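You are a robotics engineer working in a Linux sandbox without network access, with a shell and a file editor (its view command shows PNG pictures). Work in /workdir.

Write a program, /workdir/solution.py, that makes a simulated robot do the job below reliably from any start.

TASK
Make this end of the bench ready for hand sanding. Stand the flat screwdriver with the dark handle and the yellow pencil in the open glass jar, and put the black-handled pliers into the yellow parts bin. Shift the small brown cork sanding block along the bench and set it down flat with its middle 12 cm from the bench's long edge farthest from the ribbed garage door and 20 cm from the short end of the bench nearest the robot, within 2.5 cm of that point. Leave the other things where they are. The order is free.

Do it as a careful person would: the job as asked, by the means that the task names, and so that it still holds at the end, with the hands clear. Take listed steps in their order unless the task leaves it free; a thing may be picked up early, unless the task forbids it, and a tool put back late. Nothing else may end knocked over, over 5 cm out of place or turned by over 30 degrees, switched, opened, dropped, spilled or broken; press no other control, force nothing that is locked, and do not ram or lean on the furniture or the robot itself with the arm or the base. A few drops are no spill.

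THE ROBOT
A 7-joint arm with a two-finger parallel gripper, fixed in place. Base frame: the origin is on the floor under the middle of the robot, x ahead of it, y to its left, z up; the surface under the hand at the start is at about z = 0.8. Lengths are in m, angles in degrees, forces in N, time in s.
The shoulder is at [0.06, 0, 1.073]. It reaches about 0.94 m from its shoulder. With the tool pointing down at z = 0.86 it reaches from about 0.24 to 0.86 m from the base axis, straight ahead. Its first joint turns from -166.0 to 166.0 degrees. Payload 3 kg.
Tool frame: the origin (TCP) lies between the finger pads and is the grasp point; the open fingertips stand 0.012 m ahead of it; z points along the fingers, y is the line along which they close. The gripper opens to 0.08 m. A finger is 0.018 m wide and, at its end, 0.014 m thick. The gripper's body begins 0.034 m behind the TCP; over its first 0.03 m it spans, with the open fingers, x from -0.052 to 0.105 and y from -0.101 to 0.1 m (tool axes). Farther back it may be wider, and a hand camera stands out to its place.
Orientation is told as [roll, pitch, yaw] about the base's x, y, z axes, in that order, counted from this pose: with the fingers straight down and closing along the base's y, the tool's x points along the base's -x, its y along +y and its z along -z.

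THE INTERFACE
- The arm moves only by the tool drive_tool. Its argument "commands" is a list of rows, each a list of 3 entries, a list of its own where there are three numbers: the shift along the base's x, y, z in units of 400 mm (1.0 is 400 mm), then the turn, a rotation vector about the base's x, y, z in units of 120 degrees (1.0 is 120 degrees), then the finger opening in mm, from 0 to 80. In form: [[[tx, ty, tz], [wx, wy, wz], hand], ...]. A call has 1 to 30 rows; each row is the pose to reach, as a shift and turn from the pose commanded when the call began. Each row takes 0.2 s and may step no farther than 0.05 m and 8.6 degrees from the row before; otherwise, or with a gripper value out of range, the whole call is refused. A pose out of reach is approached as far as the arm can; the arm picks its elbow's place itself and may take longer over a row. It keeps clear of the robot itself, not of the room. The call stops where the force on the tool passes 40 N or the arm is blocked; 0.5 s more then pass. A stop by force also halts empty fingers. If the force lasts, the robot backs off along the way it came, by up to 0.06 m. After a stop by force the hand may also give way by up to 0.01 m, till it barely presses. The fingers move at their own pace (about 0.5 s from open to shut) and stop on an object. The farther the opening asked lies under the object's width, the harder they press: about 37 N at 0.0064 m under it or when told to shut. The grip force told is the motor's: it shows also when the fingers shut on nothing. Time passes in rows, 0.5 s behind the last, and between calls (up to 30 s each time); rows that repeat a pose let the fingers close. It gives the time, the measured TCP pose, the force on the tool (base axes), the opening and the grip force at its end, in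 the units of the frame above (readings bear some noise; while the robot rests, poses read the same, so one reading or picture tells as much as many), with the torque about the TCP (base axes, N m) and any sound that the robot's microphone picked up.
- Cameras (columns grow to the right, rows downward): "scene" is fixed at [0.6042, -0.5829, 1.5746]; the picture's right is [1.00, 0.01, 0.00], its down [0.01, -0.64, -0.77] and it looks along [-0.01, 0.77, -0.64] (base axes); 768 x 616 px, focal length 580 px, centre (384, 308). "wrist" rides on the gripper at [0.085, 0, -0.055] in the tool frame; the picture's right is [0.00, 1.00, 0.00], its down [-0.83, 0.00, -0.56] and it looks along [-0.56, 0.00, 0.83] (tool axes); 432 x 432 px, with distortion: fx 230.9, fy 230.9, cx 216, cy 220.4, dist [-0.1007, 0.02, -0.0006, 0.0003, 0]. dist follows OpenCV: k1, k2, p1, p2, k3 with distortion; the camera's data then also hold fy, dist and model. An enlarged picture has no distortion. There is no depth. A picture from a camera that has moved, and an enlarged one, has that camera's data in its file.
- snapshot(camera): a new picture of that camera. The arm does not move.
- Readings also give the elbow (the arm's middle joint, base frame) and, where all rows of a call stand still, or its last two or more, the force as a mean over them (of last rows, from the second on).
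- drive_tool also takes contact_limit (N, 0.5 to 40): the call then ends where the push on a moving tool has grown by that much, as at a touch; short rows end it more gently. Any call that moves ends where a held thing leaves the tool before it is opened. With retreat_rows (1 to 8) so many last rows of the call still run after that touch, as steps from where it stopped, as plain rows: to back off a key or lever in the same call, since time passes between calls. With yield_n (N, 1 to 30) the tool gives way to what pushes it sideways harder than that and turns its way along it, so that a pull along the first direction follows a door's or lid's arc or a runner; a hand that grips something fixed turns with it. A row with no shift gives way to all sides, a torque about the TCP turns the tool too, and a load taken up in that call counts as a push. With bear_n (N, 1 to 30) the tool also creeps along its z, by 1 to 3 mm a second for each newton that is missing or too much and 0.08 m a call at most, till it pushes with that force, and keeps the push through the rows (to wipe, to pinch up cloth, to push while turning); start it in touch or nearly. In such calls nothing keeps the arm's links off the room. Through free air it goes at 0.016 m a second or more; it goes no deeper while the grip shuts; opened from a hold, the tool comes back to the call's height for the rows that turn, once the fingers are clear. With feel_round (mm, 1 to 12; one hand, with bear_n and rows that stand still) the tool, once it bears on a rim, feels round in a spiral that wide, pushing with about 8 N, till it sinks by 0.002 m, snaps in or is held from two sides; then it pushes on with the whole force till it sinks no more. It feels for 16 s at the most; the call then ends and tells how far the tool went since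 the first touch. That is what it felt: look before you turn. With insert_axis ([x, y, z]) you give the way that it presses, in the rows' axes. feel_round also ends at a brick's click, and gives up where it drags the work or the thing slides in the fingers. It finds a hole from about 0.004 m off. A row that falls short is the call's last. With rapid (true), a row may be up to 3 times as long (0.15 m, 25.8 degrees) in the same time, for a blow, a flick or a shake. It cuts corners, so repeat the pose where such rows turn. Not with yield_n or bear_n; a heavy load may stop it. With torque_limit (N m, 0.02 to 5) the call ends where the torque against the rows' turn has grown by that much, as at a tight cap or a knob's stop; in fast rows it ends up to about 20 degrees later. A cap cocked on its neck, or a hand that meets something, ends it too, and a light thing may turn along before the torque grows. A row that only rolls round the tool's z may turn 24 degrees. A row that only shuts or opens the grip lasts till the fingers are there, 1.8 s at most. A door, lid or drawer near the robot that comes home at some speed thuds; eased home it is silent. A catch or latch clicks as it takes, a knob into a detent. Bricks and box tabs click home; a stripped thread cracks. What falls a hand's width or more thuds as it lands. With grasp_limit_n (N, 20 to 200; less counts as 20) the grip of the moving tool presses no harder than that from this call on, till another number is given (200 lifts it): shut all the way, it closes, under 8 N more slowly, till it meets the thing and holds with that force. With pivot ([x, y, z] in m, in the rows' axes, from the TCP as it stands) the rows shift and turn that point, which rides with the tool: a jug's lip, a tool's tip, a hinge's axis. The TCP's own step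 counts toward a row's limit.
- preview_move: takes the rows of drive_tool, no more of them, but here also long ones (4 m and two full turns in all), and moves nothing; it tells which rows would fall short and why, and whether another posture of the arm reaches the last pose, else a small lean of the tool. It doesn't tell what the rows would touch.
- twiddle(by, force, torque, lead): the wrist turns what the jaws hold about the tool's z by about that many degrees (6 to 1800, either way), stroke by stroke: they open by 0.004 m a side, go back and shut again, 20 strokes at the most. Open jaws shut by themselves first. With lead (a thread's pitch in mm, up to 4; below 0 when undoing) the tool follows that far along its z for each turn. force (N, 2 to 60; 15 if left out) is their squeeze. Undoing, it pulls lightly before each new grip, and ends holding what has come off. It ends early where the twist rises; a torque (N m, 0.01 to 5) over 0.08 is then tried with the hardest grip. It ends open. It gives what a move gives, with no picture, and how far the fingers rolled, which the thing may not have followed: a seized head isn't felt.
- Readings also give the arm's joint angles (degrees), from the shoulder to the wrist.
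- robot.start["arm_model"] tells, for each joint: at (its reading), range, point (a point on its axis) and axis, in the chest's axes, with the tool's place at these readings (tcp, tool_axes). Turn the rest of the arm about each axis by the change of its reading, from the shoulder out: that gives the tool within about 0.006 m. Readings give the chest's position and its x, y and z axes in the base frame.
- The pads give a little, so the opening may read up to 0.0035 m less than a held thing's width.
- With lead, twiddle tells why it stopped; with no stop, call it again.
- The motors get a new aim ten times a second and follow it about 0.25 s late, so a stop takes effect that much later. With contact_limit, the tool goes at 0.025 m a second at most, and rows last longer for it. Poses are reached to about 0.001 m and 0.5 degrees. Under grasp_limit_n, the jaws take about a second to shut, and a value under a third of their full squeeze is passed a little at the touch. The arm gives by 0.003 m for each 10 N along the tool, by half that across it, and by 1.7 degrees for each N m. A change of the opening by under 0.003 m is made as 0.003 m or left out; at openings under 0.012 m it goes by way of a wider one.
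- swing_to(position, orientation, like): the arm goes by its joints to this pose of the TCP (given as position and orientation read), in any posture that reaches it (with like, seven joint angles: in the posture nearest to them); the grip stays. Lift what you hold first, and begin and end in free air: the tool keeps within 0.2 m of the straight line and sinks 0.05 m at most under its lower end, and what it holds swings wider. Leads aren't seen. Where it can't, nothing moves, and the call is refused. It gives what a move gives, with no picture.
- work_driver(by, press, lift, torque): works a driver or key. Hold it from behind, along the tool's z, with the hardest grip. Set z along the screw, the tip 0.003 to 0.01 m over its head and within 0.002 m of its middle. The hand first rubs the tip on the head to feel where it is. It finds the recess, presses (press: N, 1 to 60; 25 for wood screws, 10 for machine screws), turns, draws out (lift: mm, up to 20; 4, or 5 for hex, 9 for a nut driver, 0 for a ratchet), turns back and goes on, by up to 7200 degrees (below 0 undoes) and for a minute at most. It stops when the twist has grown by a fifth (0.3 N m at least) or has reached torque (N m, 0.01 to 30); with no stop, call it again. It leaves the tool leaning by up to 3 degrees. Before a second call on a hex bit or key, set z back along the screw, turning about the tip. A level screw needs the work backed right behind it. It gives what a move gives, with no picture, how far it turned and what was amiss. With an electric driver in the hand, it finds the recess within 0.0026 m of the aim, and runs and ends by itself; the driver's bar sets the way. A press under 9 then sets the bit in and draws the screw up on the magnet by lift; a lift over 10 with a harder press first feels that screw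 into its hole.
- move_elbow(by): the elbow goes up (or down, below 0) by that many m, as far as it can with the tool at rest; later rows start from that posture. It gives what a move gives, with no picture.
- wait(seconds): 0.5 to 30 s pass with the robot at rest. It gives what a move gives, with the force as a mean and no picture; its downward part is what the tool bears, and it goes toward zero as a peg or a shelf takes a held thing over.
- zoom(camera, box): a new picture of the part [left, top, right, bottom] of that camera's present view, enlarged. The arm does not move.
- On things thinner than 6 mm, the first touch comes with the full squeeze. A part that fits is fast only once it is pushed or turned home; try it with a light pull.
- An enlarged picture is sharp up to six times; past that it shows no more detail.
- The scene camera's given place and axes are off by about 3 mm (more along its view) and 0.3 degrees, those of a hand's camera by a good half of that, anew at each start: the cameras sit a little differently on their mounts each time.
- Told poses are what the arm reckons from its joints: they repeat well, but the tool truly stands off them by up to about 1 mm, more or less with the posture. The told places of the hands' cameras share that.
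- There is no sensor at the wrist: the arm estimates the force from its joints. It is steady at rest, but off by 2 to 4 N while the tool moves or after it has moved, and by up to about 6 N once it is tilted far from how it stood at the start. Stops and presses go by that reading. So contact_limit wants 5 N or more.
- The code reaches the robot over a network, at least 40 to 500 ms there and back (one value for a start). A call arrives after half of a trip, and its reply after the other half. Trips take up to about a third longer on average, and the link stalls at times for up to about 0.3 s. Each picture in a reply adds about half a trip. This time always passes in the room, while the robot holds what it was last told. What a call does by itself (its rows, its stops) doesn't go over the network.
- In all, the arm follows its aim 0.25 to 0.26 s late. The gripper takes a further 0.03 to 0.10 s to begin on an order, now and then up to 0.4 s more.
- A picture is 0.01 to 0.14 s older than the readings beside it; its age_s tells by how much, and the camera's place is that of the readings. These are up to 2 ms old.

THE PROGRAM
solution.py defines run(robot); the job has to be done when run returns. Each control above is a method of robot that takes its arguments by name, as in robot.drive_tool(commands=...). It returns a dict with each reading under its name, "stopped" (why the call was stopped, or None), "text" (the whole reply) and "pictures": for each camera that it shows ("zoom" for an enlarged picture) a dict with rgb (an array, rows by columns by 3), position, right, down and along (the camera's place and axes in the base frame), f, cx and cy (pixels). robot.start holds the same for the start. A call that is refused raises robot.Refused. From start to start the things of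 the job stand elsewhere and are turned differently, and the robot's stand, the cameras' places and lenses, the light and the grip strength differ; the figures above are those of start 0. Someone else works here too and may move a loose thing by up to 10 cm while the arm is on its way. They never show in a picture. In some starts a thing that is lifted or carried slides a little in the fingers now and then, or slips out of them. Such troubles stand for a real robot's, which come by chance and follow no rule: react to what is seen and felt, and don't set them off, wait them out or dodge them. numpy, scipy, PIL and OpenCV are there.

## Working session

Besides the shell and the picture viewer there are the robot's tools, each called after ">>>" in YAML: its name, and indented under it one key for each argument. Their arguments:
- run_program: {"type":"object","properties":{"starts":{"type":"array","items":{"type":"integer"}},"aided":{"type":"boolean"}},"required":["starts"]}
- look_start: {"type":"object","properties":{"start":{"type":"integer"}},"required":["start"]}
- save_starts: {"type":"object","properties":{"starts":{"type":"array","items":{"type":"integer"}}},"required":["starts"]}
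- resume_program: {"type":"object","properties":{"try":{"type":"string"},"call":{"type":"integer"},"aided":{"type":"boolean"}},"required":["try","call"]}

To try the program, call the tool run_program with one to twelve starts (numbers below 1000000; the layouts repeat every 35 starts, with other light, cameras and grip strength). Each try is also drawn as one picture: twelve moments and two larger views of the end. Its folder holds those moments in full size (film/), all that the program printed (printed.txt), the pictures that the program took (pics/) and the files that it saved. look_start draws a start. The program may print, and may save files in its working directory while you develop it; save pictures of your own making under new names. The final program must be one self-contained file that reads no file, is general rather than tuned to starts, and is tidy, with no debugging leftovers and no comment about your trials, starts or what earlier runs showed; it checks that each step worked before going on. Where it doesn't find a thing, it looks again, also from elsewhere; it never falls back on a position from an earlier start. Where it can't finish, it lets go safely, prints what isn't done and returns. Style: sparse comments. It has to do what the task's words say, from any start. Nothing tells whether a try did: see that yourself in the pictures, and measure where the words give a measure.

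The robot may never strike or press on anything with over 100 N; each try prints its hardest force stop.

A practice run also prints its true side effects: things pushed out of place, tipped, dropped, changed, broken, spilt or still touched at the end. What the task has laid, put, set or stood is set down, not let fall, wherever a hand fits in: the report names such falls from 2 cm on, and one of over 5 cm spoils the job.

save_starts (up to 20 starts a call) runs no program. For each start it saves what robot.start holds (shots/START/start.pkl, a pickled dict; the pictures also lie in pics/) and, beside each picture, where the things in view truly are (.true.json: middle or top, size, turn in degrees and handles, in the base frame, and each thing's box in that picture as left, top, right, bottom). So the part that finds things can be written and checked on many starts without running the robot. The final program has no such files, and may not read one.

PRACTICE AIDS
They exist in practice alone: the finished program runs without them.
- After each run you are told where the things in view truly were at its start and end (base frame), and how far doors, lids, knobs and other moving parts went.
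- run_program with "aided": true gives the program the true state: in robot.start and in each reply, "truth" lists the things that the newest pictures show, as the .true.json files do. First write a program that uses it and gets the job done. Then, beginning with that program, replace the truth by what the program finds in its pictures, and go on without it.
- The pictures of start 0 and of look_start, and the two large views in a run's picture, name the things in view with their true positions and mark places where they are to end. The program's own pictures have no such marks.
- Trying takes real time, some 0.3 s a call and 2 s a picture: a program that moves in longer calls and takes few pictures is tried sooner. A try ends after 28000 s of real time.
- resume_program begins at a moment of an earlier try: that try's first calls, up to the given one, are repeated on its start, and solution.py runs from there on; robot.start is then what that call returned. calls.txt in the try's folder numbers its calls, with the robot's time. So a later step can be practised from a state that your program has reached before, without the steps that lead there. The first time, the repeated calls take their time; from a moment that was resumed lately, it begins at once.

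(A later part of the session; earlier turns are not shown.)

```bash
cd /workdir; cat src/h_job.py
```

```text
# ---------------------------------------------------------------- the job

class Eyes:
    def __init__(self, robot, arm):
        self.robot, self.arm = robot, arm
        self.cameras = {"scene": Camera(1.0), "wrist": Camera(0.6)}
        self.scene = self.snapshot("scene")

    def view(self, camera, picture):
        """A picture with the robot itself blanked out."""
        view, arm = View(picture, self.cameras[camera]), self.arm
        solids = [apply(arm.pose, part) for part in fingers(arm.opening) + [PALM]]
        if camera == "scene":
            solids += arm.kinematics.solids(arm.joints) + [apply(arm.pose, part) for part in FITTINGS]
        view.hide(solids)
        return view

    def snapshot(self, camera):
        return self.view(camera, self.robot.snapshot(camera=camera)["pictures"][camera])

    def zoom(self, points, radius):
        """An enlarged scene picture of everything within the radius of the points."""
        pixels = self.scene.project(np.reshape(points, (-1, 1, 3)) + np.vstack([radius * circle(12), 0.16 * UP]))
        low, high = (np.nan_to_num(bound(pixels, (0, 1))).clip(0, self.scene.size) for bound in (np.min, np.max))
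        size = self.scene.size * np.clip(((high - low) / self.scene.size).max(), 0.2, 1)
        low = np.clip((low + high - size) / 2, 0, self.scene.size - size)
        reply = self.robot.zoom(camera="scene", box=[int(value) for value in (*low, *(low + size))])
        return self.view("scene", reply["pictures"]["zoom"])

    def look(self, points, radius=0.24):
        return [self.snapshot("wrist"), self.zoom(points, radius)]


class Load:
    """A thing in the hand: where it lay, how it was taken, how it is held now and at what slope it stops sagging."""

    def __init__(self, name, origin, tool):
        self.name, self.origin = name, origin
        hold = np.linalg.inv(origin) @ tool
        self.taken = self.hold = aligned(hold) if name in TOOLS else hold
        self.hang = 0.0

    def pose(self, tool):
        return tool @ np.linalg.inv(self.hold)

    def level(self):
        """The hold once the thing lies on the bench again."""
        return shift(pads_of(self.hold)[0] - pads_of(self.taken)[0]) @ self.taken

    def sag(self):
        return tilt_of(self.hold) - tilt_of(self.taken)

    def is_shallow(self):
        return pads_of(self.hold)[2] > pads_of(self.taken)[2] + 0.005

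    def points(self):
        """The loaded hand in the tool frame, with room for the pliers' heavy head to swing down."""
        swing = (self.name == "pliers") * (PLIERS.reach + abs(pads_of(self.hold)[0]) - 0.035)
        return np.vstack([loaded_hand(self.name, self.hold), swing * circle(24)[:, [0, 2, 1]]])


def displacement(a, b):
    ends = [(-0.07, 0, 0), (0.07, 0, 0)]
    return np.linalg.norm(apply(a, ends) - apply(b, ends), axis=1).max()


class Job:
    def __init__(self, robot):
        self.setbacks = (Trouble, robot.Refused)
        self.arm = Arm(robot)
        self.eyes = Eyes(robot, self.arm)
        self.planner = Planner(self.arm.kinematics)
        self.things = self.planner.things
        self.goal = None
        self.load = None
        self.done = set()
        self.first_seen = {}
        self.fallen = {}
        self.fresh_grips = []
        self.tours = 0

    # -- moving

    def move(self, poses, **options):
        stopped = self.arm.follow(poses, **options)
        if self.load and stopped:
            self.arm.set_grip(0)
        if self.load and self.arm.opening < 0.0025:
            load, self.load = self.load, None
            self.fallen[load.name] = (load.pose(self.arm.pose)[:2, 3], self.tours)
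            raise Slip(f"the {load.name} slipped out of the fingers")
        return stopped

    def route(self, goal):
        points = self.load.points() if self.load else hand_points(0.08)
        return self.planner.route(self.arm.aim, self.arm.joints, goal, points)

    def column(self, pose, start, end):
        return self.arm.kinematics.raised(pose, span(start, end, 0.02))

    def rise(self):
        foot = self.arm.aim
        height = self.route(foot)[0][0, 2, 3] - foot[2, 3]
        if height > 0.002:
            way = self.column(foot, 0, height)
            self.move(way[1:2], step=0.007)
            self.move(way[2:])

    def travel(self, goal):
        """Go up, and across to above the goal."""
        self.rise()
        path, joints = self.route(goal)
        stopped = self.move(path)
        if stopped == FELL_SHORT:
            self.move([shift(z=0.06) @ self.arm.aim])
            stopped = self.arm.swing(shift(z=0.06) @ path[-1], joints)
            if stopped is None or stopped == FELL_SHORT:
                stopped = self.move(path[-1:])
        if stopped:
            self.planner.failures.append(goal)
            raise Trouble(f"the hand did not get to its place: {stopped}")
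        self.arm.lift_elbow(joints)

    def descend(self, goal, height=0.0, contact_limit=8):
        """Go down to a height over the goal, unless something is in the way."""
        start = max(self.arm.aim[2, 3] - goal[2, 3], height)
        options = {"contact_limit": contact_limit} if contact_limit else {}
        return self.move(self.column(goal, start, height), **options)

    def lower(self, way, touches=3):
        """Go down to a way and feel along it; gives how far from its end the hand has stopped."""
        stopped = self.descend(way[0])
        curved = len(way) > 2 and apart(self.arm.pose, way[0])[0] < 0.03
        for _ in range(touches if curved else not stopped):
            passed = np.argmin(apart(self.arm.pose, way[:-1])[0])
            touched = self.move(way[passed + 1:], step=0.002, contact_limit=6)
            if not touched or apart(self.arm.pose, way[-1])[0] < 0.015:
                break
        return apart(self.arm.pose, way[-1])[0]

    # -- looking

    def tour(self, bench):
        """Pictures of this end of the bench from four places; each tour has places of its own."""
        wobble = 0.05 * circle(5)[2 * self.tours % 5] * (self.tours > 0)
        spots = apply(bench, np.array([(0.17, 0.2, 0), (0.17, -0.18, 0), (0.5, -0.18, 0), (0.5, 0.2, 0)]) + wobble)
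        bearings = self.arm.kinematics.bearing(spots)
        way = 1 if self.arm.kinematics.bearing(self.arm.pose[:3, 3]) < bearings.mean() else -1
        spots = spots[np.argsort(way * bearings)]
        rolls = np.radians([-50, 10, 70, 130])[::(-1) ** self.tours]
        self.tours += 1
        views = []
        for k, (spot, roll) in enumerate(zip(spots, rolls)):
            self.hover_over(spot, roll)
            views += self.eyes.look(spots[(k + 2) % 4], 0.26)
        return views

    def hover_over(self, spot, roll):
        pose = self.planner.viewpoint(spot, roll)
        if pose is None:
            return
        if self.arm.is_wound_up():
            self.arm.unwind(pose)
        with contextlib.suppress(Trouble):
            self.travel(pose)

    def find_door(self, views, bench):
        """The side of the bench on which the garage door is; looks down past both long edges until that is plain."""
        looks = [(0.25, 0), (0.4, 1.6), (0.15, -0.8)]
        while not (side := door_side(views, bench)):
            if not looks:
                raise Trouble("could not make out the garage door")
            along, roll = looks.pop(0)
            for spot in apply(bench, [(along, -0.38, 0), (along, 0.38, 0)]):
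                self.hover_over(spot, roll)
                views = views + [self.eyes.snapshot("wrist")]
        return side

    def measure_bench(self):
        views = [self.eyes.scene, self.eyes.snapshot("wrist")]
        bench = find_bench(views)
        for _ in range(3):
            views = views[:2] + views[2:][-8:] + self.tour(bench)
            before, bench = bench, find_bench(views)
            if apart(before, bench)[0] < 0.1:
                break
        side = self.find_door(views, bench)
        calibrate(views, bench)
        self.planner.bench = bench = fit_bench(views, bench)
        self.goal = apply(bench, [(GOAL_FROM_END, -side * (BENCH_WIDTH / 2 - GOAL_FROM_EDGE), 0)])[0]
        return views

    def survey(self):
        """Find everything that stands or lies on this end of the bench."""
        views = self.measure_bench() if self.goal is None else self.tour(self.planner.bench)
        grid = Grid(self.planner.bench, (0, 0.9), (-BENCH_WIDTH / 2, BENCH_WIDTH / 2), 0.002)
        bare = bare_bench(views, grid)
        learn_colours(views, grid, bare)
        for name in PARTS:
            if name in TOOLS and name in self.done:
                continue
            finder = Finder(name, views, self.things)
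            finds = [finder.search(self.planner.bench)]
            if name in self.things:
                finds.append(finder.fit(self.things[name]))
            if name in self.fallen:
                spot = np.linalg.inv(self.planner.bench) @ flat(*self.fallen[name][0])
                finds.append(finder.search(self.planner.bench, spot[:2, 3], 0.2))
            finds = [(pose, likeness) for pose, likeness in finds if pose is not None
                     and likeness > self.convincing(name, pose) and not self.is_lookalike(name, pose, likeness)]
            if finds:
                self.things[name] = max(finds, key=lambda found: found[1])[0]
                self.first_seen.setdefault(name, (views, self.things[name]))
            elif name in HELD_WIDTHS:
                self.things.pop(name, None)
        self.planner.mark_clutter(grid, bare)

    def convincing(self, name, pose):
        """The likeness that a find needs; less, tour by tour, where the thing fell, as it may lean on something."""
        if name not in self.fallen:
            return CONVINCING[name]
        spot, tours = self.fallen[name]
        near = np.linalg.norm(pose[:2, 3] - spot) < 0.2
        return CONVINCING[name] * np.clip(0.6 ** (near * (self.tours - tours - 1)), 0.4, 1)

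    def is_lookalike(self, name, pose, likeness):
        """Whether the spot looked much the same when the thing was first found somewhere else."""
        views, first = self.first_seen.get(name, (None, pose))
        return apart(first, pose)[0] > 0.2 and Finder(name, views, {}).likeness(pose) > 0.45 * likeness

    def refresh(self, views, needed=None):
        """Bring the things near the hand up to date; gives how far the farthest has moved."""
        moved = 0.0
        for name, known in list(self.things.items()):
            if name != needed and apart(known, self.arm.pose)[0] > 0.45:
                continue
            finder = Finder(name, [view for view in views if view.overlooks(known)], self.things)
            before, sight, enough = finder.likeness(known), finder.in_sight(known), self.convincing(name, known)
            if sight < 0.3 or (name != needed and before > enough * min(sight, 1)):
                continue
            pose, likeness = finder.track(self.planner.bench, known)
            distance = displacement(pose, known)
            if likeness > max(enough, before + 0.05 + 5 * min(distance, 0.02)):
                self.things[name], moved = pose, max(moved, distance)
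            elif name == needed and sight > 0.6 and max(likeness, before) < 0.6 * enough:
                raise Trouble(f"lost sight of the {name}")
        return moved

    def recheck_hold(self, views):
        """See whether the held thing has turned or slid; gives by how much."""
        load = self.load
        before, sag, hang = load.pose(self.arm.pose), load.sag(), load.hang
        load.hold = Finder(load.name, views, {}).in_hand(self.arm.pose, load.hold)
        after = load.pose(self.arm.pose)
        slope = max(0.0, np.arcsin(-after[2, 0]))
        load.hang = slope if load.sag() > sag + PIVOT else min(hang, slope)
        return max(displacement(before, after), 0.1 * (hang - load.hang))

    def nose_gap(self):
        """How high the nose of the held pliers is over the bin's floor."""
        nose = self.load.pose(self.arm.pose) @ shift(PLIERS.reach)
        return max(0.0, nose[2, 3] - BENCH_Z - BIN_FLOOR - 0.003)

    def is_caught(self, views):
        """Whether the held tool has been swung aside, as by a rim, instead of reaching down into its container."""
        self.recheck_hold(views)
        if self.load.name == "pliers":
            return self.nose_gap() > 0.025
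        finder, pose = Finder(self.load.name, views, {}), self.load.pose(self.arm.pose)
        return finder.in_sight(pose) > 0.3 and finder.score(pose[None], 2)[0] < 0.05

    def evidence_inside(self, name, views):
        """How plainly the views show a tool in its container; 1 is just enough."""
        container = self.things[CONTAINERS[name]]
        if CONTAINERS[name] == "bin":
            return Finder("bin", views, self.things).dark_share(container) / SEEN_INSIDE[name]
        finder = Finder(name, views, {})
        pose, likeness = finder.in_jar(container)
        if likeness < SEEN_INSIDE[name] or finder.in_sight(pose) < 0.5:
            return 0.0
        self.planner.standing[name] = np.linalg.inv(container) @ pose
        return likeness / SEEN_INSIDE[name]

    def confirm(self, name):
        """Look for a tool in its container, from other places if need be."""
        views = []
        for roll, needed in ((None, 1.5), (0, 1.2), (1.6, 1.0)):
            spot = self.things[CONTAINERS[name]][:3, 3]
            if roll is not None:
                self.hover_over(spot, roll)
            views += self.eyes.look(spot + 0.05 * UP, 0.16)
            self.refresh(views[-2:])
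            if self.evidence_inside(name, views) > needed:
                return
        self.planner.standing.pop(name, None)
        raise Trouble(f"cannot see the {name} in the {CONTAINERS[name]}")

    # -- handling

    def take(self, name, choose):
        """Pick a thing up; choose gives a hold and places for it, and is asked again whenever things have moved."""
        self.arm.grip = OPEN_TO_TAKE[name]
        for _ in range(4):
            hold, places = choose()
            self.travel(self.things[name] @ hold)
            if self.approach(name, hold):
                break
        else:
            raise Trouble(f"could not get the fingers round the {name}")
        self.arm.set_grip(0)
        if not HELD_WIDTHS[name][0] < self.arm.opening < HELD_WIDTHS[name][1]:
            self.let_go(OPEN_TO_TAKE[name])
            self.planner.failures.append(self.things[name] @ hold)
            raise Trouble(f"the fingers did not close on the {name}")
        load = self.load = Load(name, self.things.pop(name), self.arm.pose)
        self.fallen.pop(name, None)
        inside = self.planner.inward(name, load.origin, self.arm.aim)
        if inside is not None:
            self.move([shift(z=LOW_LIFT) @ self.arm.aim], step=0.007)
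            self.move([inside], step=0.005, contact_limit=10)
        self.rise()
        if name == "block" and self.arm.opening < BLOCK_WIDTH + 0.001:
            load.taken = load.hold = aligned(load.hold)
        self.recheck_hold(self.eyes.look(self.arm.pose[:3, 3] - 0.1 * UP, 0.2))
        if places is None and self.fresh_grips.count(name) < 2 and load.is_shallow():
            self.fresh_grips.append(name)
            raise Trouble(f"the {name} slid to the fingertips, which calls for a fresh grip")
        return places

    def approach(self, name, hold):
        """Go down to a hold in stages, looking before and after each; False if the plan no longer fits."""
        def disturbed():
            return self.refresh(self.eyes.look(self.things[name][:3, 3]), name) > 0.008

        if disturbed():
            return False
        goal, slack = self.things[name] @ hold, 0.005 * (name in ("pencil", "pliers"))
        blocked = self.descend(goal, 0.06)
        if not blocked:
            if disturbed():
                return False
            goal = self.things[name] @ hold
            blocked = self.lower(shift(z=[0.012, -slack]) @ goal) > slack + 0.004
        if blocked:
            if not disturbed():
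                self.planner.failures.append(goal)
            return False
        if slack:
            self.move([shift(z=max(0.0008, goal[2, 3] - 0.002 - self.arm.pose[2, 3])) @ self.arm.pose])
        return not disturbed()

    def let_go(self, opening):
        self.load = None
        self.arm.set_grip(opening)
        self.rise()

    def bring(self, plan, needed=None):
        """Bring the held thing above the way that plan gives, until a fresh look finds little changed.

        plan is told whether it is asked for the first time, for then a look is sure to follow."""
        change = np.inf
        for looks_left in (3, 2, 1, 0):
            way = plan(np.isinf(change))
            self.travel(way[0])
            if change < 0.012 or not looks_left:
                break
            views = self.eyes.look([np.r_[way[0, :2, 3], BENCH_Z], self.arm.pose[:3, 3] - 0.1 * UP], 0.2)
            change = max(self.refresh(views, needed), self.recheck_hold(views))
            if change < 0.003:
                break
        return way

    def lay(self, places, cost):
        """Set the held thing down on the bench, at the best of the places."""
        load = self.load
        for _ in range(2):
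            way = self.bring(lambda _: self.planner.laying(load.name, load.level(), load.sag(), places, cost))
            if self.lower(way, 8 if abs(load.sag()) > PIVOT else 3) < 0.035:
                break
            self.planner.failures.append(way[0])
        else:
            raise Trouble(f"something is in the way of setting the {load.name} down")
        self.things[load.name] = place = way[-2] @ np.linalg.inv(load.level())
        self.let_go(OPEN_TO_TAKE[load.name])
        self.refresh(self.eyes.look(place[:3, 3]), load.name)

    def leave_in_bin(self):
        """Let go of the pliers while their nose bears on the floor; the hand tips, as the rim may hold it up."""
        load = self.load
        self.move([shift(z=-self.nose_gap()) @ self.arm.pose], step=0.002, contact_limit=6)
        share, tip = span(0.1, 1, 0.1), 0.08 + min(0.05, self.nose_gap() / 0.12)
        poses = shift(z=-0.005 * share) @ load.pose(self.arm.pose) @ swung(load.hold, -tip * share)
        self.arm.open_on_the_way(poses, OPEN_TO_LEAVE["pliers"])

    def put_in(self):
        """Stand the held tool on the floor of its container and let go."""
        load, container = self.load, CONTAINERS[self.load.name]

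        def plan(first):
            cost, way = self.planner.putting(load.name, load.hold, load.hang, may_sag=first)
            if np.isinf(cost):
                raise Trouble(f"found no way into the {container} with this hold")
            return way

        for slack in (0.02, 0.03, 0.04):
            way = self.bring(plan, container)
            if container == "bin":
                over_rim = apply(way[0], hand_points(0.08))[:, 2].min() - BENCH_Z - BIN_HEIGHT
                self.descend(way[0], max(0.025, 0.02 - over_rim), contact_limit=None)
            left = self.lower(way)
            views = self.eyes.look(self.things[container][:3, 3])
            steady, caught = self.refresh(views, container) < 0.025, self.is_caught(views)
            if steady and left < slack and not caught:
                break
            if steady:
                self.planner.failures.append(way[0])
            if caught:
                raise Trouble(f"the {load.name} caught on the rim of the {container}")
        else:
            raise Trouble(f"the {load.name} did not go down into the {container}")
        if container == "jar":
            self.planner.standing[load.name] = np.linalg.inv(self.things["jar"]) @ load.pose(self.arm.pose)
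        else:
            self.leave_in_bin()
        self.let_go(OPEN_TO_LEAVE[load.name])

    def put_aside(self):
        """Set whatever is still in the hand down on the bench, and bring the hand clear."""
        with contextlib.suppress(*self.setbacks):
            if self.load:
                self.lay(*self.planner.free_places(self.load.name, [self.load.origin[:3, 3], self.goal]))
        with contextlib.suppress(*self.setbacks):
            if self.load:
                back = self.load.origin @ self.load.taken
                self.travel(back)
                self.lower(shift(z=[0.02, -0.005]) @ back)
                self.let_go(OPEN_TO_TAKE[self.load.name])
        with contextlib.suppress(*self.setbacks):
            self.rise()

    def stow(self, name):
        for may_move in (True, True, False):
            places = self.take(name, lambda: self.planner.for_tool(name, self.goal, may_move))
            if places is None:
                break
            self.lay(*places)
        self.put_in()
        self.confirm(name)

    def shift_block(self):
        self.refresh(self.eyes.look(self.things["block"][:3, 3]), "block")
        for tolerance in (0.01, 0.012, 0.015, 0.02):
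            if np.linalg.norm((self.things["block"][:3, 3] - self.goal)[:2]) < tolerance:
                return
            self.lay(*self.take("block", lambda: self.planner.for_block(self.goal)))
        raise Trouble("the block is not at its place")

    def attempt(self, name):
        for thing in [CONTAINERS.get(name, name)] + ["sander"] * (self.tours < 3):
            if thing not in self.things:
                raise Trouble(f"cannot find the {thing}")
        if name == "block":
            self.shift_block()
        elif name in self.things:
            self.done.discard("block")
            self.stow(name)
        else:
            self.confirm(name)

    def run(self):
        tries = dict.fromkeys(["pencil", "pliers", "screwdriver", "block"], 0)
        stale = True
        while steps := [name for name in tries if name not in self.done and tries[name] < 8]:
            name = min(steps, key=lambda name: tries[name] // 2 + 1.5 * (name == "block"))
            self.planner.margin = 0.011 if tries[name] < 2 else 0.005
            try:
                if self.load:
                    raise Trouble("the hand is not free")
                if stale:
                    self.survey()
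                    stale = False
                self.attempt(name)
                self.done.add(name)
            except self.setbacks as trouble:
                print(f"{name}: {trouble}")
                tries[name] += 0.5 if isinstance(trouble, Slip) else 1
                self.put_aside()
                stale = True
        for name in tries:
            if name not in self.done:
                print(f"Not done: the {name}.")


def run(robot):
    Job(robot).run()
```

```bash
cd /workdir; cat src/e_view.py src/f_bench.py src/g_things.py
```

```text
# ---------------------------------------------------------------- pictures

def lookup(image, pixels, border=np.nan):
    """Bilinear values at picture coordinates of any shape."""
    count = pixels.size // 2
    padded = np.full((-(-count // 1024) * 1024, 2), -9, np.float32)
    padded[:count] = np.nan_to_num(pixels.reshape(-1, 2) - 0.5, nan=-9)
    values = cv2.remap(image, padded.reshape(-1, 1024, 2), None, cv2.INTER_LINEAR, borderValue=(border,) * 4)
    return values.reshape((-1,) + image.shape[2:])[:count].reshape(pixels.shape[:-1] + image.shape[2:])


def masked_blur(image, sigma):
    seen = np.isfinite(image)
    weight = cv2.GaussianBlur(seen.astype(np.float32), (0, 0), sigma)
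    total = cv2.GaussianBlur(np.where(seen, image, 0).astype(np.float32), (0, 0), sigma)
    return np.where(seen, total / np.maximum(weight, 1e-6), np.nan)


def ramp(value, low, high):
    return np.clip((value - low) / (high - low), 0, 1)


class Camera:
    """What is learnt about one camera: how it truly sits on its mount, and how the bench looks in it."""

    def __init__(self, spread):
        self.spread = spread * np.array([0.003, 0.003, 0.004, 0.005, 0.005, 0.005])
        self.error = np.zeros(6)
        self.bench_colour = np.array([0.34, 0.14], np.float32)

    @staticmethod
    def correction(error):
        return frame(Rotation.from_rotvec(error[3:]).as_matrix(), error[:3])


class View:
    def __init__(self, picture, camera):
        self.camera = camera
        self.told = frame(np.array([picture[k] for k in ("right", "down", "along")]).T, picture["position"])
        self.told[:3, :3] = Rotation.from_matrix(self.told[:3, :3]).as_matrix()
        self.focal, self.centre = picture["f"], np.array([picture["cx"], picture["cy"]])
        self.distortion = picture.get("dist")
        self.rgb = np.asarray(picture["rgb"], np.uint8)
        self.size = np.array(self.rgb.shape[1::-1])
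        self.light = np.log(cv2.GaussianBlur(self.rgb.sum(2, np.float32) + 12, (0, 0), 0.5))

    @property
    def pose(self):
        return self.told @ Camera.correction(self.camera.error)

    def project(self, points):
        pose = self.pose.astype(np.float32)
        local = (np.asarray(points, np.float32) - pose[:3, 3]) @ pose[:3, :3]
        xy = local[..., :2] / np.where(local[..., 2:] > 0.005, local[..., 2:], np.nan)
        if self.distortion is not None:
            k1, k2, p1, p2, _ = np.asarray(self.distortion, np.float32)
            x, y = xy[..., 0], xy[..., 1]
            r2 = np.minimum(x * x + y * y, 4)
            gain = 1 + k1 * r2 + k2 * r2 * r2
            xy = np.stack([x * gain + 2 * p1 * x * y + p2 * (r2 + 2 * x * x),
                           y * gain + 2 * p2 * x * y + p1 * (r2 + 2 * y * y)], -1)
        return xy * np.float32(self.focal) + self.centre.astype(np.float32)

    def covered(self, solids, grow=0):
        """The pixels that convex solids, given by their points, cover."""
        mask = np.zeros(self.light.shape, np.uint8)
        for points in solids:
            pixels = self.project(points)
            pixels = pixels[np.isfinite(pixels).all(1)].clip(-2e4, 2e4)
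            if len(pixels) > 2:
                cv2.fillConvexPoly(mask, cv2.convexHull(pixels.astype(np.int32)), 1)
        return cv2.dilate(mask, np.ones((2 * grow + 1,) * 2, np.uint8)) > 0

    def hide(self, solids):
        self.light[self.covered(solids, 3)] = np.nan

    def colour(self, sigma):
        """Yellowness and redness, which change little with the light."""
        r, g, b = np.moveaxis(cv2.GaussianBlur(self.rgb + np.float32(4), (0, 0), sigma), -1, 0)
        return np.stack([np.log((r + g) / (2 * b)), np.log(r / g)], -1)

    def cue(self, name, solids=()):
        """A picture that is about 1 higher on a material than on the bench, with the solids blanked out."""
        sigma = 0.6 if name in ("dark", "steel", "pencil", "gold") else 1.3
        yellow, red = np.moveaxis(self.colour(sigma) - self.camera.bench_colour, -1, 0)
        image = {
            "dark": lambda: -self.light - 2.2 * np.minimum(yellow, 0.3),
            "steel": lambda: ramp(-yellow, -0.05, 0.15),
            "pencil": lambda: ramp(yellow, 0.04, 0.32) * ramp(red, 0.42, 0.28),
            "gold": lambda: np.minimum(yellow, 0.7) * 2,
            "cork": lambda: (ramp(red, 0.055, 0.11) * ramp(red, 0.26, 0.2) * ramp(yellow - 3 * red, 0.12, 0.0)
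                             * ramp(yellow, 0.08, 0.16)),
            "plastic": lambda: ramp(yellow - 1.5 * np.maximum(red, 0), 0.15, 0.4),
            "glass": lambda: ramp(0.35 * yellow - red, 0.02, 0.075) * ramp(yellow, 0.3, 0.15),
            "rust": lambda: ramp(red - 0.5 * yellow, 0.05, 0.14),
            "grey": lambda: ramp(-yellow, 0.03, 0.16),
        }[name]()
        image[np.isnan(self.light) | self.covered(solids)] = np.nan
        return image

    def sample(self, image, points):
        return lookup(image, self.project(points))

    def sharpness(self, points):
        """Pixels per millimetre, capped where more is of no use."""
        return np.minimum(self.focal / 1000 / np.linalg.norm(points - self.pose[:3, 3], axis=-1), 1.2)

    def overlooks(self, pose):
        """Whether the view is steep enough to tell where a thing lies; the fixed camera's always is."""
        return self.distortion is None or unit(self.pose[:3, 3] - pose[:3, 3])[2] > 0.55

    def sees(self, points):
        return np.isfinite(self.sample(self.light, points))


class Grid:
    """Cells in a level plane; rows run along the frame's y and columns along its x."""

    def __init__(self, pose, xs, ys, cell):
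        self.pose, self.cell = pose, cell
        self.xs, self.ys = np.arange(*xs, cell), np.arange(*ys, cell)
        x, y = np.meshgrid(self.xs, self.ys)
        self.points = apply(pose, np.stack([x, y, np.zeros_like(x)], -1)).astype(np.float32)

    def index(self, points):
        local = apply(np.linalg.inv(self.pose), points)
        return (local[..., :2] - [self.xs[0], self.ys[0]]) / self.cell

    def texture(self, view):
        sigma = 0.4 * self.cell * view.focal / (view.pose[2, 3] - BENCH_Z + 0.2)
        light = masked_blur(view.sample(masked_blur(view.light, sigma), self.points), 0.6)
        return np.clip(light - masked_blur(light, 4), -0.25, 0.25)


def polish(score, pose, moves, steps, rounds):
    """Pattern search; moves turns rows of offsets into transforms of the pose."""
    offsets = np.stack(combos(*[(0, -1, 1) if step else (0,) for step in steps]), 1) * steps
    for size in rounds:
        for _ in range(6):
            poses = moves(pose, offsets * size)
            best = np.argmax(score(poses, size))
            pose = poses[best]
            if best == 0:
                break
    return pose


def slide(pose, offsets):
    """Move a pose over the bench, along and across its own heading."""
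    level = shift(*pose[:3, 3]) @ turn("z", heading(pose))
    return level @ shift(offsets[:, 0], offsets[:, 1]) @ turn("z", offsets[:, 2]) @ np.linalg.inv(level) @ pose



# ---------------------------------------------------------------- the bench

def bench_edges(step):
    """Points on the end and the two long edges, with inward normals.

    The bench frame stands in the middle of the short end, with x running up the bench."""
    across, along = span(-0.41, 0.41, step), span(0.01, 0.8, step)
    points = [(0, y, 0) for y in across] + [(x, k * BENCH_WIDTH / 2, 0) for k in (-1, 1) for x in along]
    normals = [(1, 0, 0)] * len(across) + [(0, -k, 0) for k in (-1, 1) for _ in along]
    return np.array(points), np.array(normals, float)


def chipboard(view, grid):
    """From 1 where a view shows something bright, warm and flecked every way like the bench top, to -1."""
    slopes = np.array(np.gradient(masked_blur(view.light, 1)))
    dy, dx = slopes * np.minimum(1, 0.05 / (np.hypot(*slopes) + 1e-6))
    xx, yy, xy = (masked_blur(product, 4) for product in (dx * dx, dy * dy, dx * dy))
    flecks = np.maximum(0, (xx + yy) / 2 - np.hypot((xx - yy) / 2, xy))
    bright = np.exp(masked_blur(view.light, 1.5)) * ramp(view.colour(2)[..., 0], 0.1, 0.2)
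    image = np.log(1e-3 + bright * flecks ** 0.25)
    image = 2 * ramp(image - np.nanpercentile(image, 93), -0.9, -0.45) - 1
    return view.sample(image.astype(np.float32), grid.points)


def find_bench(views):
    """The end of the bench next to the robot: chipboard inside three edges and none outside them."""
    grid = Grid(flat(0, 0), (-1.8, 1.8), (-1.8, 1.8), 0.01)
    layers = np.array([chipboard(view, grid) for view in views])
    wood = (np.nansum(layers, 0) / np.maximum(np.isfinite(layers).sum(0), 1)).astype(np.float32)
    middle, half = (len(grid.xs) / 2,) * 2, int(round(BENCH_WIDTH / 2 / grid.cell))
    x, y = np.meshgrid(grid.xs, grid.ys)
    outside = np.hypot(np.maximum(x, 0), np.maximum(np.abs(y) - BENCH_WIDTH / 2, 0))
    allowed = (outside > 0.05) & (outside < 0.7) & (x > -1.1)
    best = (-np.inf, None)
    for degrees in np.arange(0, 360, 1.5):
        turned = cv2.warpAffine(wood, cv2.getRotationMatrix2D(middle, degrees, 1), wood.shape)

        def mean(x0, x1, y0, y1):
            box = cv2.blur(turned, (x1 - x0, y1 - y0), anchor=(0, 0), borderType=cv2.BORDER_CONSTANT)
            return np.roll(box, (-y0, -x0), (0, 1))

        def beside(length, width):
            return sum(mean(0, length, *sorted((k * half, k * (half + width)))) for k in (-1, 1))

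        edges = 1.5 * (mean(0, 8, -half, half) - mean(-8, 0, -half, half)) + beside(90, -8) - beside(90, 8)
        score = edges + 4 * mean(0, 140, -half, half) - 3 * mean(-30, 0, -half, half) - 2 * beside(130, 50)
        at = np.unravel_index(np.argmax(np.where(allowed, score, -np.inf)), score.shape)
        if score[at] > best[0]:
            best = (score[at], flat(0, 0, np.radians(degrees)) @ shift(x[at], y[at]))
    return best[1]


def fit_bench(views, bench):
    """Refine the bench frame on the step in brightness at its edges."""
    points, normals = bench_edges(0.008)

    def score(poses, size):
        at, inward = apply(poses, points), normals @ np.swapaxes(poses[:, :3, :3], 1, 2)
        total = np.zeros(len(poses))
        for view in views:
            side_hidden = ((view.pose[:3, 3] - apply(bench, points)) * (normals @ bench[:3, :3].T)).sum(-1) > -0.02
            reach = 0.0015 + 0.001 * size
            step = view.sample(view.light, at + reach * inward) - view.sample(view.light, at - reach * inward)
            total += (np.nan_to_num(step).clip(-0.2, 0.6) * view.sharpness(at) * (0.3 + side_hidden)).sum(1)
        return total

    return polish(score, bench, slide, (0.001, 0.001, 0.002), (12, 6, 3, 1.5, 0.7))


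def door_side(views, bench):
    """The side of the bench, as a sign of y, beyond which the most ribs run along it."""
    ribs = {}
    for side in (-1, 1):
        grid = Grid(bench, (-0.3, 1.5), sorted((0.46 * side, 1.2 * side)), 0.005)
        counts = [0]
        for view in views:
            slope = np.gradient(masked_blur(view.sample(view.light, grid.points), 1), axis=0)
            seen = np.isfinite(slope).sum(1)
            line = np.nansum(np.clip(slope / 0.03, -1, 1), 1) / np.maximum(seen, 80)
            counts.append(ndimage.label(line > 0.5)[1] + ndimage.label(line < -0.5)[1])
        ribs[side] = sum(sorted(counts)[-3:])
    if abs(ribs[1] - ribs[-1]) < 10:
        return None
    return max(ribs, key=ribs.get)


def stereo_pairs(views):
    return [(i, j) for j in range(len(views)) for i in range(j)
            if np.linalg.norm(views[i].pose[:3, 3] - views[j].pose[:3, 3]) > 0.08]


def calibrate(views, bench):
    """Find how each camera sits on its mount, so that all views agree on the grain of the bench."""
    grid = Grid(bench, (0, 0.8), (-BENCH_WIDTH / 2, BENCH_WIDTH / 2), 0.002)
    textures = [grid.texture(view) for view in views]
    cameras = list({id(view.camera): view.camera for view in views}.values())
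    size, slack = 24, 9
    matches = []
    for i, j in stereo_pairs(views):
        for r, c in zip(*combos(*[np.arange(slack, n - size - slack, size) for n in textures[0].shape])):
            patch = textures[i][r:r + size, c:c + size]
            area = textures[j][r - slack:r + size + slack, c - slack:c + size + slack]
            if not np.isfinite(patch.sum() + area.sum()):
                continue
            fit = cv2.matchTemplate(area, patch, cv2.TM_CCOEFF_NORMED)
            _, peak, _, (x, y) = cv2.minMaxLoc(fit)
            if peak > 0.65 and 0 < min(x, y) and max(x, y) < 2 * slack:
                fine = [(a - b) / (2 * (a + b - 2 * peak) - 1e-9)
                        for a, _, b in (fit[y, x - 1:x + 2], fit[y - 1:y + 2, x])]
                point = grid.points[r + size // 2, c + size // 2]
                offset = bench[:3, :2] @ (np.array([x, y]) + fine - slack) * grid.cell
                matches.append(((i, j), (point, point + offset)))
    if len(matches) < 30:
        return
    index, points = (np.array(column) for column in zip(*matches))
    poses = np.array([view.pose for view in views])[index]
    rays = np.einsum("...ji,...j->...i", poses[..., :3, :3], points - poses[..., :3, 3])
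    told = np.array([view.told for view in views])
    owner = [cameras.index(view.camera) for view in views]
    spread = np.array([camera.spread for camera in cameras])

    def misfit(errors):
        fixes = np.array([Camera.correction(e) for e in errors.reshape(-1, 6) * spread])
        eyes = (told @ fixes[owner])[index]
        ways = np.einsum("...ij,...j->...i", eyes[..., :3, :3], rays)
        hits = eyes[..., :2, 3] + ways[..., :2] * ((BENCH_Z - eyes[..., 2, 3]) / ways[..., 2])[..., None]
        return np.r_[(hits[:, 0] - hits[:, 1]).ravel() / 0.001, errors]

    errors = np.zeros(spread.size)
    for scale in (5, 1):
        errors = optimize.least_squares(misfit, errors, loss="cauchy", f_scale=scale, max_nfev=40).x
    if np.abs(errors).max() < 6:
        for camera, error in zip(cameras, errors.reshape(-1, 6) * spread):
            camera.error = error


def bare_bench(views, grid):
    """Cells where two views show the same grain, so that nothing can lie there."""
    textures = [grid.texture(view) for view in views]
    best = np.zeros(textures[0].shape)
    for i, j in stereo_pairs(views):
        both = 0 * textures[i] * textures[j]
        aa, bb, ab = (masked_blur(both + textures[m] * textures[n], 4) for m, n in ((i, i), (j, j), (i, j)))
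        best = np.fmax(best, ab / np.sqrt(aa * bb + 4e-7))
    return best > 0.65


def learn_colours(views, grid, bare):
    for camera in {view.camera for view in views}:
        colours = np.vstack([view.sample(view.colour(1.3), grid.points[bare])[view.sees(grid.points[bare])]
                             for view in views if view.camera is camera])
        if len(colours) > 500:
            camera.bench_colour = np.median(colours, 0)


# ---------------------------------------------------------------- finding things

class Tubes:
    """A part made of balls (x, y, z, radius) that are strung along axes."""
< truncated lines 315-317 >
...= cue, weight, ends
        self.points, self.radii = balls[:, :3], balls[:, 3:]
        self.axes = np.broadcast_to(axes, self.points.shape)
        self.halo = max(0.005, 0.5 * self.radii.mean())

    def edges(self, poses, eye, reach):
        """Points just inside and just outside the outline seen from the eye, by pose and side."""
        centres = apply(poses, self.points)[:, None]
        axes = (self.axes @ np.swapaxes(poses[:, :3, :3], 1, 2))[:, None]
        across = np.cross(axes, unit(centres - eye))
        end_on = np.linalg.norm(across, axis=-1, keepdims=True) < 0.35
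        across = np.where(end_on, np.nan, unit(across)) * np.array([1, -1])[:, None, None]
        inside = [centres + np.maximum(self.radii - reach, 0) * across]
        outside = [centres + (self.radii + reach) * across]
        for end in self.ends:
            way = (reach + 0.002) * np.array([np.sign(end), 0, 0])
            tips = np.tile(self.points[np.abs(self.points[:, 0] - end) < 0.0021], (2, 2, 1))
            inside.append(apply(poses[:, None], tips - way))
            outside.append(apply(poses[:, None], tips + way))
        return np.concatenate(inside, 2), np.concatenate(outside, 2)

    def distance(self, x, y):
        return np.min([np.hypot(x - p[0], y - p[1]) - r for p, r in zip(self.points, self.radii)], axis=0)


class Hull:
    """A convex part, given by its corners."""

    def __init__(self, cue, points, weight=1.0):
        self.cue, self.points, self.weight, self.halo = cue, points, weight, 0.014

    def edges(self, poses, eye, reach):
        eye = apply(np.linalg.inv(poses[0]), eye[None])[0]
        rays = self.points - eye
        ahead = unit(rays.mean(0))
        right = unit(np.cross(ahead, [0.3, 0.9, 0.1]))
        seen = rays @ np.array([right, np.cross(ahead, right)]).T / np.maximum(rays @ ahead, 1e-3)[:, None]
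        outline = self.points[cv2.convexHull(seen.astype(np.float32), returnPoints=False)[:, 0]]
        inside, outside = [], []
        for a, b in zip(outline, np.roll(outline, 1, 0)):
            count = int(np.linalg.norm(b - a) / 0.005) + 1
            line = a + (np.arange(count)[:, None] + 0.5) / count * (b - a)
            across = unit(np.cross(b - a, a - eye))
            across *= reach * np.sign(across @ (a - self.points.mean(0)))
            inside.append(line - across)
            outside.append(line + across)
        return apply(poses, np.vstack(inside))[:, None], apply(poses, np.vstack(outside))[:, None]

    def distance(self, x, y):
        planes = spatial.ConvexHull(self.points[:, :2]).equations
        return np.max([a * x + b * y + c for a, b, c in planes], axis=0)


def corners(*levels):
    return np.array([(x, y, z) for z, x0, x1, y0, y1 in levels for x in (x0, x1) for y in (y0, y1)])


def section(tool, low, high):
    return np.insert(tool.balls[(tool.balls[:, 0] >= low) & (tool.balls[:, 0] <= high)], 2, 0, axis=1)


PARTS = {
    "bin": [Hull("plastic", corners((0, -0.111, 0.111, -0.068, 0.068), (BIN_HEIGHT, -0.116, 0.116, -0.075, 0.075)))],
    "sander": [Hull("rust", corners((0.02, -0.058, 0.118, -0.055, 0.055), (0.046, -0.05, 0.116, -0.055, 0.055))),
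               Hull("grey", corners((0.133, -0.014, 0.114, -0.03, 0.03), (0.164, -0.013, 0.11, -0.031, 0.031))),
               Hull("grey", corners((0.134, -0.105, -0.03, -0.015, 0.015), (0.161, -0.079, -0.02, -0.015, 0.015)),
                    weight=0.5)],
    "jar": [Tubes("gold", np.c_[0.0435 * circle(48) + 0.1417 * UP, np.full(48, 0.0015)], np.cross(UP, circle(48))),
            Hull("glass", np.vstack([0.047 * circle(24) + z * UP for z in (0.004, 0.13)]))],
    "block": [Hull("cork", corners(*[(z, -0.0545, 0.0545, -0.0315, 0.0315) for z in (0, 0.027)]))],
    "screwdriver": [Tubes("dark", section(SCREWDRIVER, -1, 0), ends=(-0.1075,)),
                    Tubes("dark", section(SCREWDRIVER, 0.01, 0.1))],
    "pliers": [Tubes("dark", section(PLIERS, -1, 0.012), ends=(-0.0865,)),
               Hull("steel", corners((0, 0.032, 0.072, -0.0125, 0.0125), (0.004, 0.032, 0.086, -0.006, 0.006)), 0.5)],
    "pencil": [Tubes("pencil", section(PENCIL, -0.059, 0.058), ends=(-0.0575, 0.057))],
}
HIDING = {"bin": [1.04 * PARTS["bin"][0].points], "block": [1.06 * PARTS["block"][0].points],
          "sander": [corners((0, *box[:4]), (box[4], *box[:4])) for box in SANDER_BOXES[:4]]}
SYMMETRIC = ("pencil", "block", "bin")
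CONVINCING = {"bin": 0.35, "sander": 0.18, "jar": 0.17, "block": 0.3,
              "screwdriver": 0.29, "pliers": 0.29, "pencil": 0.5}
SEEN_INSIDE = {"pencil": 0.45, "screwdriver": 0.22, "pliers": 0.012}


class Finder:
    """Looks for one thing in some views, in which the tall things that may hide it are blanked out."""

    def __init__(self, name, views, others):
        self.name, self.views, self.parts = name, views, PARTS[name]
        self.weights = np.array([part.weight for part in self.parts])
        solids = [apply(pose, solid) for other, pose in others.items() if other != name
                  for solid in HIDING.get(other, ())]
        cues = {part.cue for part in self.parts} | ({"rust", "steel"} if name == "pencil" else set())
        self.layers = [{cue: view.cue(cue, solids) for cue in cues} for view in views]

    def contrasts(self, poses, reach):
        """By part and pose: how well the outline shows, and how much of it is in sight."""
        totals, amounts = np.zeros((2, len(self.parts), len(poses)))
        for view, layer in zip(self.views, self.layers):
            sharp = view.sharpness(poses[0, :3, 3])
            for k, part in enumerate(self.parts):
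                inside, outside = (view.sample(layer[part.cue], points)
                                   for points in part.edges(poses, view.pose[:3, 3], reach + 0.0006 / sharp))
                steps = np.clip(inside - outside, -0.5, 1)
                step = 0.7 * steps.min(1) + 0.3 * steps.max(1)
                totals[k] += sharp * np.nansum(step, 1) / step.shape[1]
                amounts[k] += sharp * np.isfinite(step).mean(1)
        return totals / (amounts + 0.15), amounts

    def score(self, poses, size):
        return self.weights @ self.contrasts(poses, 0.0008 * size)[0] / self.weights.sum()

    def likeness(self, pose):
        means = self.contrasts(pose[None], 0.002)[0][:, 0]
        likeness = np.average(means, weights=self.weights) / 2 + means.min() / 2
        if self.name in TOOLS:  # unlike the edge of something long, a tool does not go on past its ends
            likeness -= 0.6 * self.contrasts(pose @ shift([-0.125, 0.125]), 0.002)[0][0].max(initial=0.15) - 0.09
        return likeness

    def in_sight(self, pose):
        return self.contrasts(pose[None], 0.002)[1].min()

    def fit(self, pose):
        """The best pose on the bench near a guess, and its likeness."""
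        rounds = {"bin": (20, 10), "sander": (20, 10), "block": (9,)}.get(self.name, ()) + (4, 2, 1, 0.5)
        pose = polish(self.score, pose, slide, (0.001, 0.001, 0.01 * (self.name != "jar")), rounds)
        if self.name == "pencil":
            pose = max((pose, pose @ turn("z", np.pi)), key=self.eraser)
        return pose, self.likeness(pose)

    def eraser(self, pose):
        rubber, ferrule = (apply(pose, shift(span(*xs, 0.001))[:, :3, 3])
                           for xs in ((-0.073, -0.067), (-0.066, -0.059)))
        return sum(np.nansum(view.sample(layer["rust"], rubber)) + np.nansum(view.sample(layer["steel"], ferrule))
                   for view, layer in zip(self.views, self.layers))

    def top_view(self, part, grid):
        height = (resting(self.name)[2, 3] + part.points[:, 2].mean()) * UP
        total, amount = np.zeros((2,) + grid.points.shape[:2], np.float32)
        for view, layer in zip(self.views, self.layers):
            value = view.sample(masked_blur(layer[part.cue], 1), grid.points + height)
            if part.cue == "dark":
                value = np.clip(value - masked_blur(value, 0.03 / grid.cell), 0, 0.4)
            weight = np.isfinite(value) * view.sharpness(grid.points)
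            total += np.nan_to_num(value) * weight
            amount += weight
        return (total / (amount + 0.05)) ** (4 if self.name == "bin" else 1)

    def candidates(self, grid, count):
        """The poses on a grid in the bench frame at which the top view is most like the thing."""
        half = int(0.14 / grid.cell)
        x, y = np.meshgrid(*[np.arange(-half, half + 1) * grid.cell] * 2)
        matches = []
        for part in self.parts:
            image, distance = self.top_view(part, grid), part.distance(x, y)
            inside, halo = distance < 0.0005, (distance > 0.002) & (distance < 0.002 + part.halo)
            for side in (halo & (y > 0), halo & (y < 0)) if part.cue == "dark" else (halo,):
                matches.append((image, (inside / inside.sum() - side / side.sum()).astype(np.float32)))
        on_bench = (grid.xs > 0.012) & (np.abs(grid.ys[:, None]) < BENCH_WIDTH / 2 - 0.012)
        around = np.ones((2 * int(0.015 / grid.cell) + 1,) * 2, np.uint8)
        peaks = []
        for angle in np.arange(0, 1 if self.name == "jar" else 180 if self.name in SYMMETRIC else 360, 4.0):
            spin = cv2.getRotationMatrix2D((half, half), -angle, 1)
            each = [cv2.filter2D(image, -1, cv2.warpAffine(kernel, spin, kernel.shape), borderType=cv2.BORDER_CONSTANT)
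                    for image, kernel in matches]
            score = np.where(on_bench, np.mean(each, 0) + np.min(each, 0), np.float32(-9))
            r, c = np.nonzero(on_bench & (score == cv2.dilate(score, around)))
            peaks += sorted(zip(score[r, c], grid.xs[c], grid.ys[r], [angle] * len(r)))[-count:]
        peaks = np.array(sorted(peaks, reverse=True)).reshape(-1, 4)
        for _ in range(count):
            if len(peaks):
                _, x, y, angle = peaks[0]
                yield grid.pose @ shift(x, y) @ turn("z", np.radians(angle)) @ resting(self.name)
                near = np.abs(peaks[:, 1:3] - (x, y)).max(1) < 0.03
                peaks = peaks[~near | (np.abs((peaks[:, 3] - angle + 180) % 360 - 180) > 40)]

    def search(self, bench, middle=(0.4, 0.0), reach=0.5, count=4):
        """The best pose in a square of the bench, and its likeness."""
        xs, ys = np.add.outer(middle, (-reach, reach))
        grid = Grid(bench, xs, ys, 0.002 if self.name in TOOLS or self.name == "jar" else 0.004)
        best = (None, -np.inf)
        for k, guess in enumerate(self.candidates(grid, 3 * count)):
            if k >= count and best[1] > 1.4 * CONVINCING[self.name]:
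                break
            best = max(best, self.fit(guess), key=lambda found: found[1])
        return best

    def track(self, bench, known):
        """The best pose near a known one, or farther off if someone has moved the thing."""
        pose, likeness = self.fit(known)
        if likeness < 1.7 * CONVINCING[self.name]:
            far, far_likeness = self.search(bench, (np.linalg.inv(bench) @ known)[:2, 3], 0.22, 2)
            if far_likeness > likeness + 0.08 and apart(far, known)[0] < 0.16:
                pose, likeness = far, far_likeness
        if self.name == "jar":
            pose = flat(*pose[:2, 3], heading(known))
        elif self.name in ("block", "bin") and pose[:3, 0] @ known[:3, 0] < 0:
            pose = pose @ turn("z", np.pi)
        return pose, likeness

    def in_hand(self, tool, hold):
        """The hold that the pictures show: a thing may slide between the pads, a tool may turn, pliers may skew too."""
        pads, known = tool @ shift(z=PAD_Z), tool @ np.linalg.inv(hold)
        turns, swings = self.name in TOOLS, self.name == "pliers"

        def moves(pose, offsets):
            along = shift(*(offsets[:, :1] * pose[:3, 0] + offsets[:, 1:2] * pose[:3, 2]).T)
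            skew = shift(*pads_of(hold)) @ turn("z", offsets[:, 3]) @ shift(*-pads_of(hold))
            return pads @ turn("y", offsets[:, 2]) @ np.linalg.inv(pads) @ along @ pose @ skew

        def score(poses, size):
            slid = np.linalg.norm((np.linalg.inv(poses) @ pads)[:, :3, 3] - pads_of(hold), axis=1)
            turned = (poses[:, :3, 0] - known[:3, 0]) @ tool[:3, :3] * [not swings, 1, not swings]
            return self.score(poses, size) - 5 * slid - 0.6 * np.linalg.norm(turned, axis=1)

        slides = span(-0.016, 0.016, 0.004)
        angles, skews = np.radians(span(-100, 100, 2) if turns else [0]), np.radians([0, -5, 5] if swings else [0])
        guesses = moves(known, np.hstack([combos([0, -0.01, 0.01], [0], angles, skews),
                                          combos(slides, slides, [0], [0])]).T)
        fits = np.array([polish(score, guess, moves, (0.001, 0.0007, 0.008 * turns, 0.008 * swings), (3, 1.5, 0.7))
                         for guess in (known, guesses[np.argmax(score(guesses, 4))])])
        before, after = score(known[None], 2)[0], score(fits, 2)
        best = fits[np.argmax(after)]
        sight = self.contrasts(np.array([known, best]), 0.002)[1][0].min()  # the palm may hide all but the handle
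        if after.max() > max(0.2, before + 0.08, before / 0.8) and sight > 0.3:
            return np.linalg.inv(best) @ tool
        return hold

    def in_jar(self, jar):
        """How well the views show the tool leaning in the jar."""
        bearing, lean, foot, side = combos(np.radians(np.arange(0, 360, 8)), np.radians([10, 17, 23, 30]),
                                           (-0.04, -0.025), (-0.02, 0, 0.02))
        poses = (jar @ turn("z", bearing) @ shift(foot, side, JAR_FLOOR) @ turn("y", np.pi / 2 + lean)
                 @ shift(-TOOLS[self.name].reach))

        def moves(pose, offsets):
            return (pose @ shift(0, offsets[:, 0], offsets[:, 1]) @ turn("y", offsets[:, 2]) @ turn("z", offsets[:, 3]))

        fits = [polish(self.score, pose, moves, (0.001, 0.001, 0.015, 0.015), (4, 2, 1))
                for pose in poses[np.argsort(self.score(poses, 5))[-3:]]]
        return max(((pose, self.likeness(pose)) for pose in fits), key=lambda found: found[1])

    def dark_share(self, pose):
        """The share of the bin's inside that something dark covers; what shows through its low end is left out."""
        rim = Grid(pose @ shift(z=BIN_HEIGHT), (-0.1, 0.1), (-0.06, 0.06), 0.002).points
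        shares = [0.0]
        for view, layer in zip(self.views, self.layers):
            rays = rim - view.pose[:3, 3]
            lower = apply(np.linalg.inv(pose), rim + rays * (BIN_LIP - BIN_HEIGHT) / rays[..., 2:])
            plastic = np.where(np.abs(lower[..., 0]) < 0.095, view.sample(layer["plastic"], rim), np.nan)
            if view.distortion is not None and (plastic > 0.7).mean() > 0.15:
                light = view.sample(view.light, rim)
                dark = (plastic < 0.3) & (light < np.median(light[plastic > 0.7]) - 0.3)
                shares.append(dark.sum() / np.isfinite(plastic).sum())
        return max(shares)
```

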